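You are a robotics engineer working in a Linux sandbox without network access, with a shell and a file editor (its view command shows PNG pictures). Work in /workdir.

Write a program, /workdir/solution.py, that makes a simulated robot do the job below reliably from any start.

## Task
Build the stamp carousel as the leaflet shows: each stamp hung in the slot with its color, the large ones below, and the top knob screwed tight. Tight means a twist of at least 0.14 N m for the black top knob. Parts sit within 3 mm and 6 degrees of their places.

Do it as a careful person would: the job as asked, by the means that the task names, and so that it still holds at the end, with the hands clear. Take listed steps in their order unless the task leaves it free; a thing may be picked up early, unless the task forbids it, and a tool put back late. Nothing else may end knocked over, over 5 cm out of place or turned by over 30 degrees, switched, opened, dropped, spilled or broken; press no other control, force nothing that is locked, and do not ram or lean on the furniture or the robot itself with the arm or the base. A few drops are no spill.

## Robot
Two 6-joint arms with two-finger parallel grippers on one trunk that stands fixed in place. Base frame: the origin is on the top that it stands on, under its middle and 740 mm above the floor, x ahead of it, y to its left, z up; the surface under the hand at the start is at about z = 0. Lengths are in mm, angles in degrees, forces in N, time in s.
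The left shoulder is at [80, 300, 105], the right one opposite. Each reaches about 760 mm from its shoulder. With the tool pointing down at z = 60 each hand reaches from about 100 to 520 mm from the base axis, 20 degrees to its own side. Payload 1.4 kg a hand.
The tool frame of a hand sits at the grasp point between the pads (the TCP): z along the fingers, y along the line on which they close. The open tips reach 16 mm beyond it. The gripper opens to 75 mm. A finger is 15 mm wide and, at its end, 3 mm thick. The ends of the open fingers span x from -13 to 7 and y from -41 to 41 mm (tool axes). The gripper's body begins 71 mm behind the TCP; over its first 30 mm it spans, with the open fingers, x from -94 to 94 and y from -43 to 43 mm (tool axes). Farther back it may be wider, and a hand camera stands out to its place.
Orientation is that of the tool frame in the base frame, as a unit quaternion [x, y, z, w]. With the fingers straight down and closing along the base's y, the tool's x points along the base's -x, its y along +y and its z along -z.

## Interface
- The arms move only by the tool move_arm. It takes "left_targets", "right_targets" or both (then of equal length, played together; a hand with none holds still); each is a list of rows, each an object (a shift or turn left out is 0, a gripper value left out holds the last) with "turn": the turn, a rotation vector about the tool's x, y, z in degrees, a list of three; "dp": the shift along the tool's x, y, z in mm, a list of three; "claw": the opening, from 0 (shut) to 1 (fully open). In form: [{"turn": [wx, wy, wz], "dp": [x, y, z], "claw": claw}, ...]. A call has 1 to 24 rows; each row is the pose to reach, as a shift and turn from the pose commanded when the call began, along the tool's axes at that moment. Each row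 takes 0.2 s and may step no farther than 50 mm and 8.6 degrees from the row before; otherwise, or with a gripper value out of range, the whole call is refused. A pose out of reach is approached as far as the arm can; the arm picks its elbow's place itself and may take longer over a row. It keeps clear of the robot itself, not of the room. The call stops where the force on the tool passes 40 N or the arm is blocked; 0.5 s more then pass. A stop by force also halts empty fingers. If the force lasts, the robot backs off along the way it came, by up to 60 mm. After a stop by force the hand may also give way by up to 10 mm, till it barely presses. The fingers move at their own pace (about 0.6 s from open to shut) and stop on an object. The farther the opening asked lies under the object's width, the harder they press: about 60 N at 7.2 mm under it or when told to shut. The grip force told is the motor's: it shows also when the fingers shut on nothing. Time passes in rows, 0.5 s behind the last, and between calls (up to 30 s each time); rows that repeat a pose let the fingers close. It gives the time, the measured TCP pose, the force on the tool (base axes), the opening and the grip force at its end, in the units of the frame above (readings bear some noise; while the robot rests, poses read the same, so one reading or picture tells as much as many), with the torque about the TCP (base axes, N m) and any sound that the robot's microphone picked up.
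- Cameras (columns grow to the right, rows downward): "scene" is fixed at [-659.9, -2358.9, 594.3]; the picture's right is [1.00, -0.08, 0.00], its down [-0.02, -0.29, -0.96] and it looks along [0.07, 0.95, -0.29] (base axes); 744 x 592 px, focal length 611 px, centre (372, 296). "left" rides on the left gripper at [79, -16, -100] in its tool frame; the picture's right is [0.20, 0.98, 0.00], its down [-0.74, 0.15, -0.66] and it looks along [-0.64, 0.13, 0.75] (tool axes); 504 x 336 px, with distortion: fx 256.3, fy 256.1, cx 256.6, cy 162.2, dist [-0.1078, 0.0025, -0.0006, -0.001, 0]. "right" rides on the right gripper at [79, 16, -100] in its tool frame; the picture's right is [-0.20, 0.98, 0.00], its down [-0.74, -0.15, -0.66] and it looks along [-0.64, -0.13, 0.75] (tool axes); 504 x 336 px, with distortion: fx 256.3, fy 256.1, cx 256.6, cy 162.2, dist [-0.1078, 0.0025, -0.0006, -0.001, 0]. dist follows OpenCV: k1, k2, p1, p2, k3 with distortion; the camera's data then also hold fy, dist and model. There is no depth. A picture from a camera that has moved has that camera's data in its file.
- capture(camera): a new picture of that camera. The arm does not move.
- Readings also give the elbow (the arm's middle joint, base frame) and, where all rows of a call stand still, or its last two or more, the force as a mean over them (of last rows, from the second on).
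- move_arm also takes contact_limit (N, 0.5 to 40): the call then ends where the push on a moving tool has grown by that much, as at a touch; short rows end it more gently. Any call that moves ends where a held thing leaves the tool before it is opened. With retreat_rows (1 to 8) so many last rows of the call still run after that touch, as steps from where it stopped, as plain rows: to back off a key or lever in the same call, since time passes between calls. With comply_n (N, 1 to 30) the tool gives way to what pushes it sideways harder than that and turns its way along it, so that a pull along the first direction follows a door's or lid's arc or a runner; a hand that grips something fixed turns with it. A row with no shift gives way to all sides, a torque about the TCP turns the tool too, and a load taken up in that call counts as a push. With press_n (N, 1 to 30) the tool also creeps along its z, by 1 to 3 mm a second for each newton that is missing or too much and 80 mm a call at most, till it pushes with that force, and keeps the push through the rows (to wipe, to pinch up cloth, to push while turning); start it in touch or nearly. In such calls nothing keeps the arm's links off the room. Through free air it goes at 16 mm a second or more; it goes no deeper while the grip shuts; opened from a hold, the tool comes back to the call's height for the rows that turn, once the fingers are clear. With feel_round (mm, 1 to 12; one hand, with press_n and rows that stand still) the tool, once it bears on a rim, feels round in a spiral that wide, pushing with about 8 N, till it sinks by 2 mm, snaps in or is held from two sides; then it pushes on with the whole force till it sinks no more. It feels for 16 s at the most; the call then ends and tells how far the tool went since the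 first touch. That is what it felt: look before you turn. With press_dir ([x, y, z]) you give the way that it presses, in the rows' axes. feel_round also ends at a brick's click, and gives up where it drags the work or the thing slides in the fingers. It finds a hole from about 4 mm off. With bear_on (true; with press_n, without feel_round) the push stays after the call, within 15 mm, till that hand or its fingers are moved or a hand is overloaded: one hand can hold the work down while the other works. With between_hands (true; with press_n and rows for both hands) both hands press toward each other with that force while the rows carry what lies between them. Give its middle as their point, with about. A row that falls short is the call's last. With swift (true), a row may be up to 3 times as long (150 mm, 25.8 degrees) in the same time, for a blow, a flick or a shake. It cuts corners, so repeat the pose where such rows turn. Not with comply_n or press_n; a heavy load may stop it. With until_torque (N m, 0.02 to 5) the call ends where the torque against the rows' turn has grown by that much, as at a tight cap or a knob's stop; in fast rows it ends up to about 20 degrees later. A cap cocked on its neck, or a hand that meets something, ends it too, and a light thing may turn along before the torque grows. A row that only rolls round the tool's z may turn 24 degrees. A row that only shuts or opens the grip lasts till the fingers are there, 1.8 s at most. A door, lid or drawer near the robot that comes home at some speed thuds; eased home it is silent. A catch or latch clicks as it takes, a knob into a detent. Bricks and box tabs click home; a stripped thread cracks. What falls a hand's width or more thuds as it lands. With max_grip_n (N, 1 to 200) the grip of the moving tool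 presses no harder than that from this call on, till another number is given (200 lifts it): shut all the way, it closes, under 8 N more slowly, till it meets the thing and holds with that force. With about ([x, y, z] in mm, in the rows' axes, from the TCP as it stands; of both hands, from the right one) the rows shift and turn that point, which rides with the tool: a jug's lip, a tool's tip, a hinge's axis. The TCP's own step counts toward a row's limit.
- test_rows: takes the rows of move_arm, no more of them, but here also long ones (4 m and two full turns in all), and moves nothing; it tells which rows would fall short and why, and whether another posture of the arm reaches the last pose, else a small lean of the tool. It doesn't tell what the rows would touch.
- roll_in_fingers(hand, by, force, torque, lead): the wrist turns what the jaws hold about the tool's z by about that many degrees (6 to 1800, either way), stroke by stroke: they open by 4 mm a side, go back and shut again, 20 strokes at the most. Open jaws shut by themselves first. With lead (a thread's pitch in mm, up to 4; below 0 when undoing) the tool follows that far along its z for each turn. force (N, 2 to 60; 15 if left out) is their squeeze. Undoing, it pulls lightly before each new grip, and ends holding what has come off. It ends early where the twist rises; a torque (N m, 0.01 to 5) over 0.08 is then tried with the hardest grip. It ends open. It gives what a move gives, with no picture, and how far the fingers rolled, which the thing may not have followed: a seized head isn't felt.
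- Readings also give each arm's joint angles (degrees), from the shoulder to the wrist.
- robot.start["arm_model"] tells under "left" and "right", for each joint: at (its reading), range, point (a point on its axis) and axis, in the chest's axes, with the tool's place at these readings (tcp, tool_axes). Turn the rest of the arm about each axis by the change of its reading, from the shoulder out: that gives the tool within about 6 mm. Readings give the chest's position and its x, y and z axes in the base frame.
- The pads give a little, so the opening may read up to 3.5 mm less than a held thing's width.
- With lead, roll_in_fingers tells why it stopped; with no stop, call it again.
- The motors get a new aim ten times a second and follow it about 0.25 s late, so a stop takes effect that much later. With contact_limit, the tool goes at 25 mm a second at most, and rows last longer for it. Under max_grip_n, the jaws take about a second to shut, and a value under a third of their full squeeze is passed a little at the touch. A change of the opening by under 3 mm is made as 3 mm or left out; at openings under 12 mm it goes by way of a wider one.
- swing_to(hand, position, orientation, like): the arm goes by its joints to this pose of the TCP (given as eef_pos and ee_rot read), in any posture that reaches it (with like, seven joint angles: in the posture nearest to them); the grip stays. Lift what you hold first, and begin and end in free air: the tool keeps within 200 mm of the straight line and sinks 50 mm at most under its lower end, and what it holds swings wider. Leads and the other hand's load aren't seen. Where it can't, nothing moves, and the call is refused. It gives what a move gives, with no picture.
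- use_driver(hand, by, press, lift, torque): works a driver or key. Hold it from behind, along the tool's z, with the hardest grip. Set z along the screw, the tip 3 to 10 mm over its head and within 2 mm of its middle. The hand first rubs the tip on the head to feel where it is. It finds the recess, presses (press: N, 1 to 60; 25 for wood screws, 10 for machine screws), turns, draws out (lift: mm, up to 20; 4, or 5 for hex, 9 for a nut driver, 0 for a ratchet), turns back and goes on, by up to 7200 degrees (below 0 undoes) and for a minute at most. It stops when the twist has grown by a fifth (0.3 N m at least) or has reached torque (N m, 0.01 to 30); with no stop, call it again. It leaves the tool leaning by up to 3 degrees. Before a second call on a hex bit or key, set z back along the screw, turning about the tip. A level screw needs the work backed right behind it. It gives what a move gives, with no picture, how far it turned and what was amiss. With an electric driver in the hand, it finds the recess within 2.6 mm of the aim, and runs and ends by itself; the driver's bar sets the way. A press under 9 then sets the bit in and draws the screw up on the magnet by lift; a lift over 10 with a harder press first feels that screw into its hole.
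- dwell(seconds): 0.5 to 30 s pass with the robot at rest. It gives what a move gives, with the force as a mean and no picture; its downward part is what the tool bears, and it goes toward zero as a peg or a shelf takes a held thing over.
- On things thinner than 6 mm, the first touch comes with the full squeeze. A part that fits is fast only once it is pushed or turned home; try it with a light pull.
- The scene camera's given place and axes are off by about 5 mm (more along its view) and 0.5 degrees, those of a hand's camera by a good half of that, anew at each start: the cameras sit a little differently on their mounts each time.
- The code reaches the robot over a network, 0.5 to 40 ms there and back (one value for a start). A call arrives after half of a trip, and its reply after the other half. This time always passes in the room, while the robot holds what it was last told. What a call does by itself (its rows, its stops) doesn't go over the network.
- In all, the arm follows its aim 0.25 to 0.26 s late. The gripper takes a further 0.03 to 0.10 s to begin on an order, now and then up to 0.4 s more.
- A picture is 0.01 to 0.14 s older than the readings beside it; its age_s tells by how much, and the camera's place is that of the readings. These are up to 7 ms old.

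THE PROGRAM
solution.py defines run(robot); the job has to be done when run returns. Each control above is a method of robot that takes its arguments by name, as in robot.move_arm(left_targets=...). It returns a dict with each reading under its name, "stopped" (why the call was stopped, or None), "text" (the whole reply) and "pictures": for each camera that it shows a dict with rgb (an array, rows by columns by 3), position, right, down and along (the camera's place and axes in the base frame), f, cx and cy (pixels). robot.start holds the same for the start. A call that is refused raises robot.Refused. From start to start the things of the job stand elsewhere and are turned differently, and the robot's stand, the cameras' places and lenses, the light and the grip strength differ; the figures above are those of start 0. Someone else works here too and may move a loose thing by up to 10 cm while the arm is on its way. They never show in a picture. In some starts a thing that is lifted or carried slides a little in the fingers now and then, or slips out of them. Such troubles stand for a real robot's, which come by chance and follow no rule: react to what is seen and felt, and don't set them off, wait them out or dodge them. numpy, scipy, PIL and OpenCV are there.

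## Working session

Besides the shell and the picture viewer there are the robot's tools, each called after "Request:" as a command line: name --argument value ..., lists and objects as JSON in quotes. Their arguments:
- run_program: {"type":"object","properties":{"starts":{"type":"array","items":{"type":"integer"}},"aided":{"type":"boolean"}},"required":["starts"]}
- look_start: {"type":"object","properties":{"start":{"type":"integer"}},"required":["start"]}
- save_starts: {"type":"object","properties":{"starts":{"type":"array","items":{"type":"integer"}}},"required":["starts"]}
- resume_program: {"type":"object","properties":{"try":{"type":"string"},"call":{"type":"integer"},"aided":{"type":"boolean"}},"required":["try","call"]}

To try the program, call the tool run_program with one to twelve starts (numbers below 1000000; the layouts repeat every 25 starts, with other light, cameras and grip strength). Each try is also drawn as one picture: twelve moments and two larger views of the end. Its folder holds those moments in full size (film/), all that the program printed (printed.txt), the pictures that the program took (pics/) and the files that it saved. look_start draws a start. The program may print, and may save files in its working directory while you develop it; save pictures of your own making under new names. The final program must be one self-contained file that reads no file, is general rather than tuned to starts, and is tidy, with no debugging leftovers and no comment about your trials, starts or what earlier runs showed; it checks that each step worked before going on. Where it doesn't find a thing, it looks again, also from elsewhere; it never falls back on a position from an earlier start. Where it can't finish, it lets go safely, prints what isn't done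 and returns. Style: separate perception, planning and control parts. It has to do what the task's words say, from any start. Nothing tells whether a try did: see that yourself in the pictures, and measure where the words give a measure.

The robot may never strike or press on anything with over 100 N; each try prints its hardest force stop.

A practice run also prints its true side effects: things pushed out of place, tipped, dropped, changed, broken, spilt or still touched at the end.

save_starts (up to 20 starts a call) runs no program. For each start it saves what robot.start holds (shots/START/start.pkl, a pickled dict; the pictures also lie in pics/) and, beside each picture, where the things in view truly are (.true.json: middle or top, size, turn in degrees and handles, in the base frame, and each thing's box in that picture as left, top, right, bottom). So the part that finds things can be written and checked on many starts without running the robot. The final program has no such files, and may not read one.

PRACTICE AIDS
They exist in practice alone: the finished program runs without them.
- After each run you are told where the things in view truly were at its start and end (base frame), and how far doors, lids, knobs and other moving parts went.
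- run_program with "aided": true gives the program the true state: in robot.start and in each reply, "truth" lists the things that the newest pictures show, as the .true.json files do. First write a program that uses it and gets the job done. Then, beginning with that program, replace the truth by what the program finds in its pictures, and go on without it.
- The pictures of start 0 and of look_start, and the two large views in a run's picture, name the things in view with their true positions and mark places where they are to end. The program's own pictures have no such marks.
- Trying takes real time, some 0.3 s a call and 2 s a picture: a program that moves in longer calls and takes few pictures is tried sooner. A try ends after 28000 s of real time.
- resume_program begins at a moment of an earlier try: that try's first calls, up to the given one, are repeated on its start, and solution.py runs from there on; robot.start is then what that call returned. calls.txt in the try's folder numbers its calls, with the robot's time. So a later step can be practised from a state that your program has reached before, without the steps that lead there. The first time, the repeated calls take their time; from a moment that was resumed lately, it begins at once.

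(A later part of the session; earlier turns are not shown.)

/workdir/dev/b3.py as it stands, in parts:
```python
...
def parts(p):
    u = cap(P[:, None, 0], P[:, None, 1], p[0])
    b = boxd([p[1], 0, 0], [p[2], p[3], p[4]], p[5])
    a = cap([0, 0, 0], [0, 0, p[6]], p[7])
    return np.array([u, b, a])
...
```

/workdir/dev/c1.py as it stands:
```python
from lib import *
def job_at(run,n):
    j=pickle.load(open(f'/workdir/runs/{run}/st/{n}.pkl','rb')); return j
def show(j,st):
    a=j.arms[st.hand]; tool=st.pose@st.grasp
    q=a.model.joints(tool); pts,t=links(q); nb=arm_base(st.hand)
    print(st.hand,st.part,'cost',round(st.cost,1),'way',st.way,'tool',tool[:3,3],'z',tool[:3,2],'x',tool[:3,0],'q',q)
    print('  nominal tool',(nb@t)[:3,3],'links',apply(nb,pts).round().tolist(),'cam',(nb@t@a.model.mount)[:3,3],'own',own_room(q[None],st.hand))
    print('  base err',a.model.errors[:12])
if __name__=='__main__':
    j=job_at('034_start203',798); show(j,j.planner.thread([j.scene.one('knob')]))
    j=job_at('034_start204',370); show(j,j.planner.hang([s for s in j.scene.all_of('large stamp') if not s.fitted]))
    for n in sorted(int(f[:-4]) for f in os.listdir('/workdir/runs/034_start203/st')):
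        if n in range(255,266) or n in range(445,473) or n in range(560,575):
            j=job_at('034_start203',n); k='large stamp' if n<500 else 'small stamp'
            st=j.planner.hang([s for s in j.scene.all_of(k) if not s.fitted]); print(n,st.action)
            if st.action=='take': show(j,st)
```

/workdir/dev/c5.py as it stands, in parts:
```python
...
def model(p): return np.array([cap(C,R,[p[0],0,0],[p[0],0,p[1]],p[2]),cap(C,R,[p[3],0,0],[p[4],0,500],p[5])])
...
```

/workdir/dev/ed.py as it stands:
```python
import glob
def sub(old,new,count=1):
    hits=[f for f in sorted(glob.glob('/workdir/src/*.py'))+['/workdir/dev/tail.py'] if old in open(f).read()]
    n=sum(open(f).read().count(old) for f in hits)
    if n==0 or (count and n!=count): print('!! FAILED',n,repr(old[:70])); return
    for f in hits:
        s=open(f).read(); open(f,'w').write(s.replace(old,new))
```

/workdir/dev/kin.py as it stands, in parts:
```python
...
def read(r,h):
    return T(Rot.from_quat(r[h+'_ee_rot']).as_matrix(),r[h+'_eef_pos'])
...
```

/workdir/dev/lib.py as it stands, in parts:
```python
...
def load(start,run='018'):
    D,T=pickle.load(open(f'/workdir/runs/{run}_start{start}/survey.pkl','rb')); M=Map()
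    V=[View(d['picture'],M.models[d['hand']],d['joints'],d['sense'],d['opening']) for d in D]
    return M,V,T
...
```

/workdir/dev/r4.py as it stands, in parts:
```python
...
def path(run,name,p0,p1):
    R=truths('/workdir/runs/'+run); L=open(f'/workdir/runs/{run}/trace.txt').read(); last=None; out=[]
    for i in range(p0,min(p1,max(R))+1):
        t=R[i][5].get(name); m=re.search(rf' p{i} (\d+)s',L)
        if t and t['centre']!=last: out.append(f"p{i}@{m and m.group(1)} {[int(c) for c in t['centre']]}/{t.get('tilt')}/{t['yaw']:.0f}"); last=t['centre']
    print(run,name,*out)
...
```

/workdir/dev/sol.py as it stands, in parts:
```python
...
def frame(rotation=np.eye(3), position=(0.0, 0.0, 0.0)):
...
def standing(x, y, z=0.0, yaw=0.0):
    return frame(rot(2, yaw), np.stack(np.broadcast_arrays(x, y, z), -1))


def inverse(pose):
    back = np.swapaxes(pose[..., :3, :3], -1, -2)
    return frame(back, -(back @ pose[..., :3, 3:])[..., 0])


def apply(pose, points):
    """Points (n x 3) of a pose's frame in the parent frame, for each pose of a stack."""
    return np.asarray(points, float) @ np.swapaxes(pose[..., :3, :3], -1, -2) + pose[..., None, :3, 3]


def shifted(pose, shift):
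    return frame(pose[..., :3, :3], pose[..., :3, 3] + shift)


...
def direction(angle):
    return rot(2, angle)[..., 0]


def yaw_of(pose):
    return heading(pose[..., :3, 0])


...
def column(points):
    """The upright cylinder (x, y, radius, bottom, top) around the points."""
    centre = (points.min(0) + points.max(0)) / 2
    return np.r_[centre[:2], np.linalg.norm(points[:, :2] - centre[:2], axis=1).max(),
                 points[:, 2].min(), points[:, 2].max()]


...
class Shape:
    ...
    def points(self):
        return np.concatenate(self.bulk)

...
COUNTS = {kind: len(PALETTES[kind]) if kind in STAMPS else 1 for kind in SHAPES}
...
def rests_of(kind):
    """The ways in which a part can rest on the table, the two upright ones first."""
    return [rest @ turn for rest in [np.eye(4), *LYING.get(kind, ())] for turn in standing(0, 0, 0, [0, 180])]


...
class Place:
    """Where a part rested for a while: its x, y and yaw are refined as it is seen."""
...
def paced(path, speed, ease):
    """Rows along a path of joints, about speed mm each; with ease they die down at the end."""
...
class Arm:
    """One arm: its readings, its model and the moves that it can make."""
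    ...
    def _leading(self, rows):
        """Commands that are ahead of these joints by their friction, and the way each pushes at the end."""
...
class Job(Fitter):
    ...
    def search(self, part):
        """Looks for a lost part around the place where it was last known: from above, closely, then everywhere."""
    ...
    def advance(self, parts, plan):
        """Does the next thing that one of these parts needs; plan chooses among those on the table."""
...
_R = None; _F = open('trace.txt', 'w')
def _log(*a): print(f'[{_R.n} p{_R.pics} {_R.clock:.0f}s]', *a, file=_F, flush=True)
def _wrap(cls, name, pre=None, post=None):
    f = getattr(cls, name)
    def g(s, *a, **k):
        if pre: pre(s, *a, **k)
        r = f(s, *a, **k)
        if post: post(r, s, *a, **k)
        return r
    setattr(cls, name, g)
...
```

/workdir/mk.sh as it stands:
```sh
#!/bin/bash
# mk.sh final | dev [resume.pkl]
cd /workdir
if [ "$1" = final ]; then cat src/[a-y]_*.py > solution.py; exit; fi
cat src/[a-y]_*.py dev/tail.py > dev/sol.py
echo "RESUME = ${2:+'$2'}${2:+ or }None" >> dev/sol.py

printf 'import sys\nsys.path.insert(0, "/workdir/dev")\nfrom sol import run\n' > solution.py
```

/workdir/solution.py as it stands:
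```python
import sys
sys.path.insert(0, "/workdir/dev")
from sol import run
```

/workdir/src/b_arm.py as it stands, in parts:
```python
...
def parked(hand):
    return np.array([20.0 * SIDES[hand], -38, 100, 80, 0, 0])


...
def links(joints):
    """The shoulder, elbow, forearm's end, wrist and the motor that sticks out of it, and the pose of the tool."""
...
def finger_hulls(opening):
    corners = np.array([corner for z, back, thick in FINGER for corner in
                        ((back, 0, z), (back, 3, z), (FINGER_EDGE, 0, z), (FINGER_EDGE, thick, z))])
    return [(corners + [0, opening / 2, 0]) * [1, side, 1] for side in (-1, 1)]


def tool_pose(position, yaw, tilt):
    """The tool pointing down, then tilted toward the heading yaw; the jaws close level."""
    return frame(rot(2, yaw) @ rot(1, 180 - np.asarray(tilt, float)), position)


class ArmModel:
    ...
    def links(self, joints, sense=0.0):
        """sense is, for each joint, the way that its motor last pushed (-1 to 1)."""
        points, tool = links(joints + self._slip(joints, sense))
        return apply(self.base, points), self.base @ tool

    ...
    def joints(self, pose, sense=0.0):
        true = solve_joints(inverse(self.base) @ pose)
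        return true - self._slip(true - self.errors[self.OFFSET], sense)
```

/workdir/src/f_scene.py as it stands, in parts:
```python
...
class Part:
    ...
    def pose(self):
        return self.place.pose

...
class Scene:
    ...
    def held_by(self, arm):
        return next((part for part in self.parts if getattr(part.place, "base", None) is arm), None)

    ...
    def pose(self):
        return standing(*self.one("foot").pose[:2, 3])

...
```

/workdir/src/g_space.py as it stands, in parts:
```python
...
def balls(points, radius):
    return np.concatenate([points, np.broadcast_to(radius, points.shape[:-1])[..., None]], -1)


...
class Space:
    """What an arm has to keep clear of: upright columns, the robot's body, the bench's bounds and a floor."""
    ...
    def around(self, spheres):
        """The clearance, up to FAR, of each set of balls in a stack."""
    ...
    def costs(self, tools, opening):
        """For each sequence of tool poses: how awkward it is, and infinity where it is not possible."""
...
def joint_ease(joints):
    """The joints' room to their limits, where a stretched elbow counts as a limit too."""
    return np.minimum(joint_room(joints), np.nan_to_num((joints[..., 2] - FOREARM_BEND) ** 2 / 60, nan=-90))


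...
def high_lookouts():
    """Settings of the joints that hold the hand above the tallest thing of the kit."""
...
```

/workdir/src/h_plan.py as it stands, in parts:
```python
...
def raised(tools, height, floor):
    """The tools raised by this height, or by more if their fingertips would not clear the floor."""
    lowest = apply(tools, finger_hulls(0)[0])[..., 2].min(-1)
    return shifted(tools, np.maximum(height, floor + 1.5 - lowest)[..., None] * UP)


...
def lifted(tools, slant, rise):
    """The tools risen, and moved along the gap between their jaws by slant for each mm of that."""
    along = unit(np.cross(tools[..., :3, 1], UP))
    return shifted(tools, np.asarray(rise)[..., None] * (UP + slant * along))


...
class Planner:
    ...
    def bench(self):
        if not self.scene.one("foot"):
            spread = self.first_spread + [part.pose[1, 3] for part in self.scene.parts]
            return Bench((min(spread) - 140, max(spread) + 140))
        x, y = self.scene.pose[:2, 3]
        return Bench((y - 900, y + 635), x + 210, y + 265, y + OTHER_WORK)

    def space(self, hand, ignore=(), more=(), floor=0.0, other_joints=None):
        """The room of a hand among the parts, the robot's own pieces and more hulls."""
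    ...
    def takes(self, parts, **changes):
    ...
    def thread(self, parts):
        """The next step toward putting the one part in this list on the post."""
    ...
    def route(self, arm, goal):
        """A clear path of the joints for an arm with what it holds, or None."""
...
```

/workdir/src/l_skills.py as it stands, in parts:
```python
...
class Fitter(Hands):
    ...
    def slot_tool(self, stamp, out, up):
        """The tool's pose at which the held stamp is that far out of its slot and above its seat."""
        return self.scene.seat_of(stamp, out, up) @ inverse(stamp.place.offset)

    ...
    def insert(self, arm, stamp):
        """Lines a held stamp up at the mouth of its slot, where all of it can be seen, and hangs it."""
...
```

```bash
cd /workdir && cat > /tmp/e5.py <<'EOF'
import sys; sys.path.insert(0,'/workdir/dev')
from ed import sub
sub("self.advance(parts[:1], self.planner.clear_away), 8)","self.advance(parts[:1], self.planner.clear_away), 16)")
sub("lambda parts: self.advance(parts, plan), 6 + 2 * COUNTS[kind])","lambda parts: self.advance(parts, plan), 12 + 2 * COUNTS[kind])")
sub("lambda parts: self.advance(parts, plan), 8)","lambda parts: self.advance(parts, plan), 14)")
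sub("else self.advance(parts, self.planner.thread), 6)","else self.advance(parts, self.planner.thread), 12)")
sub('''            if r.get('stopped'): _log''','''            for x in r:
                if 'out of reach' in x and n == 'move_arm': _log('   SHORT', x[:60], r[x][:200]); _pk.dump((s.n, k, s.before, {y: r[y] for y in r if y != 'pictures'}, s.cmd), open('short.pkl', 'ab'))
            if n != 'test_rows': s.before = {y: r[y] for y in r if 'joint' in y}
            if r.get('stopped'): _log''')
sub('''_JOB = []
''','''_JOB = []
_wrap(Arm, '_rows', lambda a, c: setattr(_R, 'cmd', (a.hand, a.command.copy(), np.array(c))))
def _assured(a, poses):
    try: _as(a, poses); ok = True
    except Trouble as e:
        ok = False; raise
    finally: _pk.dump((ok, _R.cmd), open('assure.pkl', 'ab'))
_as = Arm.assure; Arm.assure = _assured
''')
EOF
python3 /tmp/e5.py && ./mk.sh dev && grep -h -B2 "TROUBLE row" runs/055_start42[57]/trace.txt runs/053_start413/trace.txt | cut -c1-130; cat dev/drops.py; cat dev/DROP.off
```

```text
[646 p156 1292s]   hung True sup 0.77 n 162 x10 [-1.1  0.5  0.3 -0.8  0.4  0.6] TRUE yaw 0 out -0.5
[646 p156 1292s] TAKE right collar cost 0.2 tilt 25 way 0 ang 0.0 [117.8 -20.9   0. ]
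[650 p156 1299s]   TROUBLE row 10 (row 10: the arm can't take that pose from this posture; short by 5.0 mm and 1.0 degrees)
--
[697 p165 1386s]   held True sup 0.75 n 56 x7 [-0.1  0.4  0.5  3.9 -0.3  0.5] label 0.0 
[697 p165 1386s] POST right knob cost 1.7 tilt 29 way 0 ang 0.0 [  0.   0. 196.]
[699 p165 1391s]   TROUBLE row 13 (row 13: joint 4 at its end (1 is at the shoulder); short by 20.0 mm and 3.0 degrees)
--
[369 p98 771s]   hung True sup 0.73 n 206 x10 [-0.8  0.2  0.3 -0.3  0.4  3.5] TRUE yaw 3 out 0.1
[369 p98 771s] TAKE left large orange stamp cost 0.1 tilt 25 way 0 ang 0.0 [245.2  -7.9   0. ]
[371 p98 774s]   TROUBLE row 1 (row 1: the arm can't take that pose from this posture; short by 0.0 mm and 3.0 degrees)
--
[526 p132 1070s]   held True sup 0.78 n 144 x15 [-0.6 -1.4  0.3 -0.4 -0.1  0.6] label 10.8 yawerr 0 lean 0/1
[526 p132 1070s] SLOT right small green stamp cost 1.0 tilt 33 way 0 ang 0.0 
[529 p132 1075s]   TROUBLE row 7 (row 7: the arm can't take that pose from this posture; short by 28.0 mm and 5.0 degrees)
--
[480 p114 956s]   held True sup 0.85 n 139 x1 [-0.8 -0.2  1.1 -0.6  0.6 -1.8] label 12.4 yawerr -1 lean 1/2
[480 p114 956s] SLOT right small black stamp cost 0.5 tilt 33 way 0 ang 0.0 
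[483 p114 961s]   TROUBLE row 9 (row 9: the arm can't take that pose from this posture; short by 4.0 mm and 0.0 degrees)
import sys,glob,re
for d in sorted(glob.glob('/workdir/runs/'+sys.argv[1])):
    L=open(d+'/trace.txt').read().splitlines()
    print('==',d[-12:])
    for i,l in enumerate(L):
        m=re.search(r'DROP (.*)',l)
        if not m: continue
        name=m.group(1); ev=[]
        for l2 in L[i+3:]:
            t=l2.split('] ',1)[1].strip()
            if t.startswith('refind '+name):
                ev.append('F'+t.split('lean ')[1].replace(' ','/') if ' True ' in t else 'f')
            elif t.startswith(('TAKE','TABLE','POST','SLOT')) and name in t:
                w=t.split(); ev.append(w[0].lower()+w[1][0].upper()+re.search(r'cost (\S+)',t).group(1)+(re.sub(r'\.\d*','',t[t.rindex('['):]).replace('  ',' ') if '[' in t and w[0]!='POST' else ''))
            elif t.startswith('TROUBLE') and name in t: ev.append('!'+t.split(' ',1)[1].replace('the '+name,'')[:22].strip())
        out=[]
        for e in ev:
            if out and out[-1][0]==e: out[-1][1]+=1
            else: out.append([e,1])
        print(' *',l.split(']')[0][1:],name,':',' '.join(e+(f'x{n}' if n>1 else '') for e,n in out)[:int(sys.argv[2]) if len(sys.argv)>2 else 330])
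large red,large teal,small green,small black,short sleeve,knob
```

```bash
cd /workdir/dev && cat > w2.py <<'EOF'
from c1 import *
for run,n,kind in (('055_start427',526,'small stamp'),('055_start425',697,'knob'),('055_start422',564,'short sleeve'),('053_start413',480,'small stamp')):
    j=job_at(run,n); P=j.planner; S=j.scene
    a=next(a for a in j.arms.values() if S.held_by(a)); p=S.held_by(a)
    if kind in STAMPS: tool=j.slot_tool(p,*SLOT_HOVER)
    else: st=P.thread([p]); tool=standing(*S.pose[:2,3],POST_HOVER,yaw_of(st.pose))@inverse(p.place.offset)
    r=P.route(a,a.model.joints(tool)); rows=paced(np.vstack([a.joints,r]),38,False); cmd=a._leading(rows)[0]
    print(run,n,len(rows),'from',a.joints.round(),'to',r[-1].round()); k=np.argmin(joint_ease(cmd)); print('   min ease',joint_ease(cmd).min().round(1),'row',k,cmd[k].round(),'lo',cmd.min(0).round(),'hi',cmd.max(0).round())
EOF
python3 w2.py
```

```text
055_start427 526 31 from [ -6.  12.  90.  83. -32. -98.] to [38.  7. 77. 62. -1.  1.]
   min ease 7.6 row 0 [ -5.   9.  87.  80. -31. -95.] lo [ -5. -39.  57.  51. -31. -95.] hi [38.  9. 87. 80.  0.  2.]
055_start425 697 28 from [  -7.    2.  110.   74.  -34. -100.] to [ 22.  -0.  79.  77. -15. -26.]
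   min ease 10.1 row 27 [ 23.   1.  80.  78. -14. -26.] lo [ -6. -47.  59.  67. -38. -97.] hi [ 23.   1. 107.  78. -14. -26.]
055_start422 564 20 from [-51.   3. 109.  63. -45. -78.] to [-12. -19.  98.  61.  -3.  -4.]
   min ease 25.2 row 19 [-12. -18.  99.  63.  -2.  -3.] lo [-49. -50.  84.  54. -43. -74.] hi [-12.  -0. 107.  63.  -2.  -3.]
053_start413 480 31 from [72. 15. 87. 48. 13. 26.] to [39. 14. 69. 67. 12. 24.]
   min ease 19.9 row 30 [39. 15. 70. 68. 13. 25.] lo [ 26. -32.  49.  50. -11.  20.] hi [70. 15. 85. 68. 13. 25.]
```

```bash
cd /workdir/dev && cat >> w2.py <<'EOF'
    pts=links(cmd)[0]; rad=np.sum(pts[:,3,:2]*direction(cmd[:,0])[:,:2],1); print('   wrist radial',rad.round().astype(int).tolist())
print('parked',links(parked('left'))[0][3].round(), 'lookouts',np.unique(np.linalg.norm(links(high_lookouts())[0][:,3,:2],axis=1).round()))
EOF
python3 w2.py | grep -E "radial|parked"
```

```text
   wrist radial [316, 308, 294, 276, 256, 234, 211, 185, 159, 131, 102, 72, 41, 9, -22, -54, -27, 11, 44, 77, 109, 143, 175, 206, 236, 264, 289, 313, 330, 337, 337]
   wrist radial [268, 264, 254, 239, 221, 199, 174, 147, 119, 87, 54, 19, -16, -51, -87, -108, -45, -8, 29, 66, 101, 138, 173, 207, 239, 268, 281, 283]
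   wrist radial [287, 277, 259, 237, 212, 185, 155, 124, 90, 54, 18, -19, 21, 55, 88, 120, 152, 182, 205, 213]
   wrist radial [366, 358, 344, 329, 311, 291, 270, 247, 222, 195, 167, 137, 106, 73, 38, 1, -36, 3, 37, 70, 103, 137, 171, 203, 234, 263, 291, 316, 339, 356, 362]
parked [ 86.  31. 423.] lookouts [188. 268. 336. 378.]
```

```bash
cd /workdir && cat > /tmp/e6.py <<'EOF'
import sys; sys.path.insert(0,'/workdir/dev')
from ed import sub
sub('''    The robot stops the hand well short of them, at a room of about 7."""''','''    The robot stops the hand well short of them, at a room of about 7. The wrist also has to stay
    ahead of the axis on which the arm swivels, as the robot cannot steer it over that."""''')
sub('''    return 7 + np.min(room, (0, 2)) / 2
''','''    return np.minimum(7 + np.min(room, (0, 2)) / 2, np.sum(points[:, 3] * direction(joints[:, 0]), -1) - 30)
''')
EOF
python3 /tmp/e6.py && ./mk.sh dev && cd dev && time python3 w2.py | grep -E "radial" | cut -c1-200; cat p2.py | head -30
```

```text
   wrist radial [317, 312, 302, 291, 277, 260, 241, 220, 197, 173, 148, 122, 95, 67, 100, 133, 165, 197, 227, 255, 282, 306, 328, 336, 337]
   wrist radial [271, 268, 262, 252, 239, 228, 246, 255, 264, 272, 279, 282]
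   wrist radial [287, 280, 266, 249, 228, 204, 177, 147, 116, 81, 79, 122, 154, 184, 205, 213]
   wrist radial [370, 364, 353, 341, 326, 311, 294, 275, 290, 290, 290, 290, 309, 334, 354, 361, 362]
from p1 import *
def tilt_of(g): return np.arctan2(-g[2,0],-g[2,2])/RAD
def sim(S,verbose=False):
    A={h:FakeArm(h,S.map.models[h]) for h in SIDES}; P=Planner(S,A); log=[]; t0=time.time()
    def travel(a,tool,op):
        for o in A.values():
            if o is not a and abs(o.joints-parked(o.hand)).max()>3:
                if P.route(o,parked(o.hand)) is None: log.append('NOPARK')
                o.joints=parked(o.hand)
        q=a.model.joints(tool); a.opening=op
        t=time.time(); r=P.route(a,q)
        if r is None: log.append(f'NOROUTE{a.joints.round()}{q.round()}')
        elif len(r)>1.5*len(joint_line(a.joints,q)) or time.time()-t>.7: log.append(f'<{len(r)}/{len(joint_line(a.joints,q))} {time.time()-t:.1f}s>')
        a.joints=q; P.last=(a.hand,tool)
    def do(st,wheel=None):
        if st.cost==np.inf: log.append('STUCK'); raise StopIteration
        a=A[st.hand]; p=st.part; g=GRIPS[p.kind]
        log.append(f"{st.action[:2]}{st.hand[0].upper()}{st.cost:.1f}"+(f"[{str(p)[:9]} t{tilt_of(st.grasp):.0f}"+(f" w{st.way}" if st.way else '')+"]" if st.action=='take' else ''))
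        if st.action=='take':
            travel(a,lifted(p.pose@st.grasp,*WAYS[st.way][:2]),g.opening); p.place=Attached(a,inverse(st.grasp)); a.opening=g.width
        elif st.action=='table':
            travel(a,lifted(st.pose@st.grasp,*WAYS[st.way][:2]),g.width); p.place=Place(st.pose); log[-1]+='RELAY'
        elif st.action=='post':
            travel(a,S.pose@standing(0,0,POST_HOVER,yaw_of(st.pose))@st.grasp,g.width); p.place=Attached(S,standing(0,0,SEATS[p.kind],yaw_of(st.pose))); p.fitted=True; a.opening=g.opening
            if st.pose[2,3]>SEATS[p.kind]+1: log[-1]+=f"drop{st.pose[2,3]-SEATS[p.kind]:.0f}"
        elif st.action=='slot':
            an=P.notch(wheel,p)*15; travel(a,wheel.pose@slot_pose(wheel.kind,an,*SLOT_HOVER)@st.grasp,g.width); p.place=Attached(wheel,slot_pose(wheel.kind,an)); p.fitted=True
            a.joints=a.model.joints(shifted(p.pose@st.grasp,28*UP)); a.opening=g.narrow_opening
        elif st.action=='turn':
            travel(a,shifted(p.pose@st.grasp,28*UP),g.narrow_opening); wheel.place.offset=wheel.place.offset@standing(0,0,0,st.angle); a.joints=a.model.joints(shifted(p.pose@st.grasp,28*UP)); log[-1]+=f'TURN{st.angle}'
real	0m0.627s
user	0m0.783s
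sys	0m0.028s
```

```bash
cd /workdir && cat > dev/slips.py <<'EOF'
import glob,re,sys
n=0
for d in sorted(glob.glob('/workdir/runs/'+sys.argv[1]+'/trace.txt')):
    L=open(d).read().splitlines()
    if not L or not L[0].startswith('[') or any('DROP' in l for l in L): continue
    n+=1
    for i,l in enumerate(L):
        if 'TROUBLE' in l and ('left the tool' in l or 'left the fingers' in l):
            act=next(x for x in L[i::-1] if re.search(r'\] (TAKE|SLOT|TABLE|POST|TURN)',x)); w=act.split('] ')[1].split(' cost')[0]
            rel=next((x for x in L[i:i-5:-1] if 'release at' in x),'')
            f=next((x for x in L[i:i+30] if 'refind' in x and ' True ' in x and w.split(' ',2)[2] in x),'')
            print(d.split('/')[3],w,'rel',rel.split('at ')[-1],'|',f.split('True')[-1][:60])
print(n)
EOF
python3 dev/slips.py '0[3-5]*' | cut -c1-150
```

```text
038_start204 TAKE right small wheel rel [  68.6 -264.2   72.4] |  [ 3.  -1.4] 2 label 0.0 lean 0 0
038_start204 TAKE right small wheel rel [  72.9 -264.1   60.7] |  [ 4.7 -0.3] -4 label 0.0 lean 0 0
041_start212 TAKE left large red stamp rel [-97.6  83.   75.3] |  [28.5 59.2] 176 label 1.1 lean 100 101
041_start212 TAKE left large purple stamp rel [-183.4  409.7   68.9] |  [28.2 35.9] 177 label 1.1 lean 100 101
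041_start216 TAKE left large orange stamp rel [-68.8 354.8  68.9] |  [-25.7 -56. ] 81 label 0.7 lean 88 89
046_start228 TAKE left large wheel rel [ 99.1 239.8  64.8] |  [-2.   2.4] -0 label 0.0 lean 0 0
053_start408 TAKE left large wheel rel [ 67.9 230.2  79.2] |  [-2.2  0.6] -3 label 0.0 lean 0 0
053_start409 TAKE left large green stamp rel [-154.7   32.8   66.4] |  [24.1 14.4] -21 label 0.0 lean 88 89
053_start409 TAKE left large green stamp rel [-24.5 345.2  84. ] |  [ 20.5 -36.4] 0 label 0.0 lean 88 89
055_start422 TABLE left large orange stamp rel  |  [38.7 -3.3] 173 label 0.0 lean 100 101
66
```

```bash
cd /workdir/dev && cat > w3.py <<'EOF'
from c1 import *
import re,time,lib
def cases(count,seed=0):
    rng=np.random.default_rng(seed); C=[]
    for d in sorted(glob.glob('/workdir/runs/05[35]*/trace.txt')):
        for l in open(d):
            m=re.match(r'\[(\d+) .*\] TAKE \w+ (\w+ \w+ stamp|\w+ sleeve) cost',l)
            if m and 'tilt -1' not in l[:0] and os.path.exists(d[:-9]+f'st/{m.group(1)}.pkl'): C.append((d.split('/')[3],int(m.group(1)),m.group(2)))
    for k in rng.permutation(len(C))[:count]:
        run,n,name=C[k]; j=job_at(run,n); S=j.scene; p=next(p for p in S.parts if str(p)==name)
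        if not p.resting: continue
        old=p.pose[:3,3]
        for t in range(30):
            rest=rests_of(p.kind)[2:][rng.integers(len(rests_of(p.kind))-2)]
            at=old*[1,1,0]+direction(rng.uniform(0,360))*rng.uniform(20,70); p.place=Place(standing(*at[:2],0,rng.uniform(0,360))@rest,rest)
            pts=apply(p.pose,p.shape.cloud); sp=j.planner.space('left',[p]); sp.bench.other_work=-np.inf
            hulls=[h for q in S.parts if q is not p and not q.lost for h in q.hulls]
            if Space(sp.model,[column(h) for h in hulls],sp.bench).around(balls(pts[None],0))[0]>0: break
        else: continue
        yield run,n,j,p
def where(j,p):
    c=p.centre; S=j.scene
    return f"c{c[:2].round()} post {np.linalg.norm(c[:2]-S.pose[:2,3]):.0f}{'W' if S.one('large wheel').fitted else ''} base {min(np.linalg.norm(c[:2]-a.model.base[:2,3]) for a in j.arms.values()):.0f} mast {np.linalg.norm(c[:2]):.0f} leaf {S.pose[0,3]+210-c[0]:.0f}"
def alone(j,p):
    """takes with all other loose parts away"""
    S=j.scene; keep=S.parts; S.parts=[q for q in keep if q is p or q.fitted or not q.resting]
    try: return j.planner.takes([p])
    finally: S.parts=keep
if __name__=='__main__':
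    tot=bad=bad2=0; t0=time.time()
    for run,n,j,p in cases(int(sys.argv[1])):
        tot+=1
        if not j.planner.takes([p]):
            bad+=1
            if not alone(j,p): bad2+=1; len(sys.argv)>2 and print(run[-3:],n,str(p)[:12],where(j,p))
    print(tot,bad,bad2,time.time()-t0)
EOF
timeout 570 python3 w3.py 200 v
```

```text
411 132 small green  c[ 265. -136.] post 75 base 260 mast 298 leaf 279
416 523 small green  c[426.  14.] post 102W base 463 mast 426 leaf 112
408 145 small orange c[290. 190.] post 72 base 258 mast 347 leaf 263
422 407 large orange c[ -1. 399.] post 381W base 109 mast 399 leaf 553
429 548 small orange c[ 221. -201.] post 113W base 186 mast 298 leaf 316
417 377 large red st c[112. 343.] post 458W base 64 mast 361 leaf 432
423 438 large red st c[ 79. 145.] post 300W base 158 mast 165 leaf 466
409 430 large orange c[134. 236.] post 218W base 102 mast 271 leaf 406
420 603 small red st c[206. -19.] post 127W base 313 mast 207 leaf 326
420 310 large teal s c[146. 244.] post 274W base 108 mast 284 leaf 387
413 471 small black  c[273. 106.] post 98W base 289 mast 293 leaf 277
412 369 large red st c[217. 182.] post 113W base 197 mast 283 leaf 316
409 521 large pink s c[113. 401.] post 340W base 116 mast 417 leaf 428
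416 458 small black  c[238.   7.] post 96W base 341 mast 238 leaf 300
413 626 small red st c[265. -43.] post 108W base 327 mast 268 leaf 286
414 207 large purple c[72. 50.] post 260W base 250 mast 88 leaf 469
411 382 short sleeve c[ 377. -276.] post 120W base 314 mast 467 leaf 167
418 568 small black  c[431.  27.] post 102W base 463 mast 432 leaf 109
414 636 small blue s c[453.  13.] post 124W base 490 mast 453 leaf 88
408 383 large green  c[ 77. 412.] post 318W base 114 mast 419 leaf 476
419 1046 small blue s c[489. -65.] post 135W base 489 mast 493 leaf 75
425 606 small blue s c[ 417. -291.] post 155W base 360 mast 508 leaf 131
416 567 small yellow c[301. 120.] post 82W base 300 mast 324 leaf 237
417 567 small orange c[ 454. -171.] post 164W base 419 mast 485 leaf 91
412 218 large orange c[455.   7.] post 189W base 492 mast 455 leaf 78
423 628 small black  c[ 79. -38.] post 257W base 263 mast 87 leaf 466
200 39 26 9.424487113952637
```

```bash
cd /workdir/dev && cat > w4.py <<'EOF'
from w3 import *
H=[]
for run,n,j,p in cases(700,1):
    if not alone(j,p):
        S=j.scene; S.map.sightings=[s for s in S.map.sightings][:60]; H.append((run,n,j,p))
pickle.dump([(run,n,str(p),p.place.values,p.place.rest) for run,n,j,p in H],open('hard.pkl','wb')); print(len(H))
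EOF
timeout 570 python3 w4.py; cat > w5.py <<'EOF'
from w3 import *
def hard(strip=True):
    for run,n,name,values,rest in pickle.load(open('hard.pkl','rb')):
        j=job_at(run,n); S=j.scene; p=next(p for p in S.parts if str(p)==name); p.place=Place(standing(*values[:2],0,values[2])@rest,rest)
        if strip: S.parts=[q for q in S.parts if q is p or q.fitted or not q.resting]
        yield run,n,j,p
def grasps(p,tilts,offs,sides,mid=None):
    rest=p.place.rest; hs=np.add.outer([0,180],offs).ravel()
    t=(tool_pose(np.zeros(3),hs[:,None],np.array(tilts,float)).reshape(-1,1,4,4)@frame(rot(0,np.array(sides,float)))).reshape(-1,4,4)@frame(position=(-1,0,-11))
    low=apply(t,np.vstack(finger_hulls(GRIPS[p.kind].narrow_opening)))[...,2].min(-1)
    return inverse(rest)@shifted(t,np.maximum(apply(rest,[p.shape.middle*UP])[0,2],1.5-low)[:,None]*UP)
def feasible(j,p,G,opening):
    for hand in j.planner.hands:
        sp=j.planner.space(hand,[p]); t=p.pose@G; ok=sp.costs(t[:,None],opening)<np.inf
        for slant,rise,_ in WAYS:
            if ok.any() and (sp.costs(lifted(t[ok][:,None],slant,rise*np.array([.3,.65,1])),opening)<np.inf).any(): return True
    return False
def rake(j,p,tilts=TILTS):
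    best=0
    for hand in j.planner.hands:
        sp,sp2=j.planner.space(hand,[p]),j.planner.space(hand)
        base=raised(tool_pose(np.zeros(3),HEADINGS[::2,None],tilts).reshape(-1,4,4)@frame(position=(-2,0,-15)),0,1)
        pts=apply(p.pose,p.shape.cloud); c=apply(p.pose,[24*UP])[0]*[1,1,0]
        for a in range(0,360,30):
            d=direction(a); rel=pts-c; near=abs(rel@direction(a+90))<12; back=(rel[near]@d).min()-11
            start=shifted(base,c+back*d); ok=sp2.costs(np.stack([start,shifted(start,25*UP)],1),SHUT)<np.inf
            if not ok.any(): continue
            ok2=sp.costs(np.stack([shifted(start[ok],s*d) for s in (25,50,75)],1),SHUT)<np.inf
            if ok2.any() and sp.around(balls(np.stack([pts+s*d for s in (30,60)]),0)).min()>0:
                old=p.place.values.copy(); p.place.values=old+[*(60*d[:2]),0]; t=j.planner.takes([p]); p.place.values=old
                best=max(best,2 if t else 1)
                if best==2: return 2
    return best
if __name__=='__main__':
    R=[]
    T2=list(SIDE_TILTS)+[-58,-50,50,58]
    for run,n,j,p in hard():
        o=GRIPS[p.kind].opening; no=GRIPS[p.kind].narrow_opening
        R.append([feasible(j,p,grasps(p,*a),op) for a,op in (((SIDE_TILTS,[0],[0]),o),((T2,[0],[0]),o),((T2,[-25,-12,0,12,25],[0]),o),((T2,[0],[-30,-15,0,15,30]),no),((T2,[-20,0,20],[-30,-15,0,15,30]),no))]+[rake(j,p)])
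        if not R[-1][-2] and R[-1][-1]<2: print(run[-3:],where(j,p),R[-1][-1])
    R=np.array(R); print(len(R),R[:,:-1].sum(0),(R[:,-1]==2).sum(),(R[:,-1]>0).sum(),((R[:,-1]==2)|(R[:,-2]>0)).sum())
EOF
timeout 500 python3 w5.py
```

```text
64
412 c[ 81. 182.] post 244W base 123 mast 200 leaf 451 0
418 c[ 89. 180.] post 280W base 123 mast 201 leaf 451 1
422 c[ 25. 420.] post 368W base 121 mast 420 leaf 527 1
414 c[455.  35.] post 124W base 479 mast 456 leaf 86 1
416 c[245.  20.] post 86W base 334 mast 246 leaf 293 0
419 c[434. -76.] post 82W base 437 mast 441 leaf 130 0
409 c[479. 132.] post 149W base 457 mast 497 leaf 61 1
417 c[ 475. -104.] post 148W base 463 mast 486 leaf 70 1
414 c[ 141. -340.] post 420W base 88 mast 368 leaf 400 0
429 c[116. 277.] post 487W base 63 mast 301 leaf 421 0
64 [ 3  3 36 44 50] 28 49 54
```

```bash
cd /workdir/dev && cat > w6.py <<'EOF'
from w5 import *
def grasps(p,tilts,offs,sides,opening):
    rest=p.place.rest
    t=tool_pose(np.zeros(3),np.array([0,180])[:,None],np.array(tilts,float)).reshape(-1,4,4)@frame(position=(-1,0,-11))
    t=(frame(rot(2,np.array(offs,float))[:,None]@rot(0,np.array(sides,float))).reshape(-1,1,4,4)@t).reshape(-1,4,4)
    low=apply(t,np.vstack(finger_hulls(opening)))[...,2].min(-1); mid=apply(rest,[p.shape.middle*UP])[0,2]
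    keep=1-low<mid+3.5
    return inverse(rest)@shifted(t,np.maximum(mid,1-low)[:,None]*UP)[keep]
R=[]; T=[-42,-30,-15,0,15,30,42]
for run,n,j,p in hard():
    o=GRIPS[p.kind].opening; no=GRIPS[p.kind].narrow_opening
    R.append([feasible(j,p,grasps(p,*a,op),op) for op in (o,no) for a in ((T,[0],[0]),(T,[0],[-17,0,17]),(T,[-22,0,22],[0]),(T,[-22,0,22],[-17,0,17]),(T,[-30,-15,0,15,30],[-17,0,17]),(T,[-30,-15,0,15,30],[-24,-12,0,12,24]))])
print(len(R),np.sum(R,0).reshape(2,-1))
EOF
timeout 500 python3 w6.py
```

```text
64 [[ 3 25 29 42 46 47]
 [ 5 32 35 45 49 49]]
```

```bash
cd /workdir; ls; ls src dev; wc -l src/*; cat mk.sh
```

```text
dev
mk.sh
pics
runs
shots
solution.py
src
start0
dev:
DROP.off
V5.pkl
__pycache__
an7.py
an7b.py
an7c.py
b1.py
b2.py
b3.py
b4.py
b5.py
body.pkl
body.py
body2.pkl
body3.py
c1.py
c2.py
c3.py
c4.py
c5.py
c6.py
c7.py
c8.py
c9.py
cal6.pkl
cal6b.pkl
cam.py
drops.py
drv.py
e3.py
e4.py
e5.py
ed.py
errfit.py
ex.py
f1.py
f2.py
fing.pkl
fing.py
fing2.py
g1.py
g2.py
g3.py
g4.py
gn.py
h1.py
h10.py
h11.py
h2.py
h3.py
h4.py
h5.py
h6.py
h7.py
h8.py
h9.py
hard.pkl
k1.py
k2.py
kin.py
lib.py
meas.py
mont.py
n1.py
n2.py
p1.py
p2.py
p3.py
pv.py
q1.py
r1.py
r2.py
r3.py
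r4.py
r5.py
r6.py
r7.py
r8.py
r9.py
rec.py
s1.py
slips.py
sol.py
t1.py
t10.py
t11.py
t12.py
t13.py
t14.py
t15.py
t16.py
t17.py
t18.py
t19.py
t2.py
t20.py
t21.py
t22.py
t23.py
t3.py
t4.py
t5.py
t6.py
t7.py
t8.py
t9.py
tail.py
taps.py
tr.sh
v1.py
w1.py
w2.py
w3.py
w4.py
w5.py
w6.py
wheelfit.py
x1.py
y1.py
y2.py
y3.py
z1.py
z2.py
z3.py
z4.py
z5.py

src:
a_geometry.py
b_arm.py
c_parts.py
d_view.py
e_map.py
f_find.py
f_scene.py
g_space.py
h_plan.py
k_control.py
l_skills.py
m_job.py
   115 src/a_geometry.py
   148 src/b_arm.py
   171 src/c_parts.py
   207 src/d_view.py
    87 src/e_map.py
   175 src/f_find.py
   337 src/f_scene.py
   195 src/g_space.py
   469 src/h_plan.py
   183 src/k_control.py
   403 src/l_skills.py
   213 src/m_job.py
  2703 total
#!/bin/bash
# mk.sh final | dev [resume.pkl]
cd /workdir
if [ "$1" = final ]; then cat src/[a-y]_*.py > solution.py; exit; fi
cat src/[a-y]_*.py dev/tail.py > dev/sol.py
echo "RESUME = ${2:+'$2'}${2:+ or }None" >> dev/sol.py

printf 'import sys\nsys.path.insert(0, "/workdir/dev")\nfrom sol import run\n' > solution.py
```

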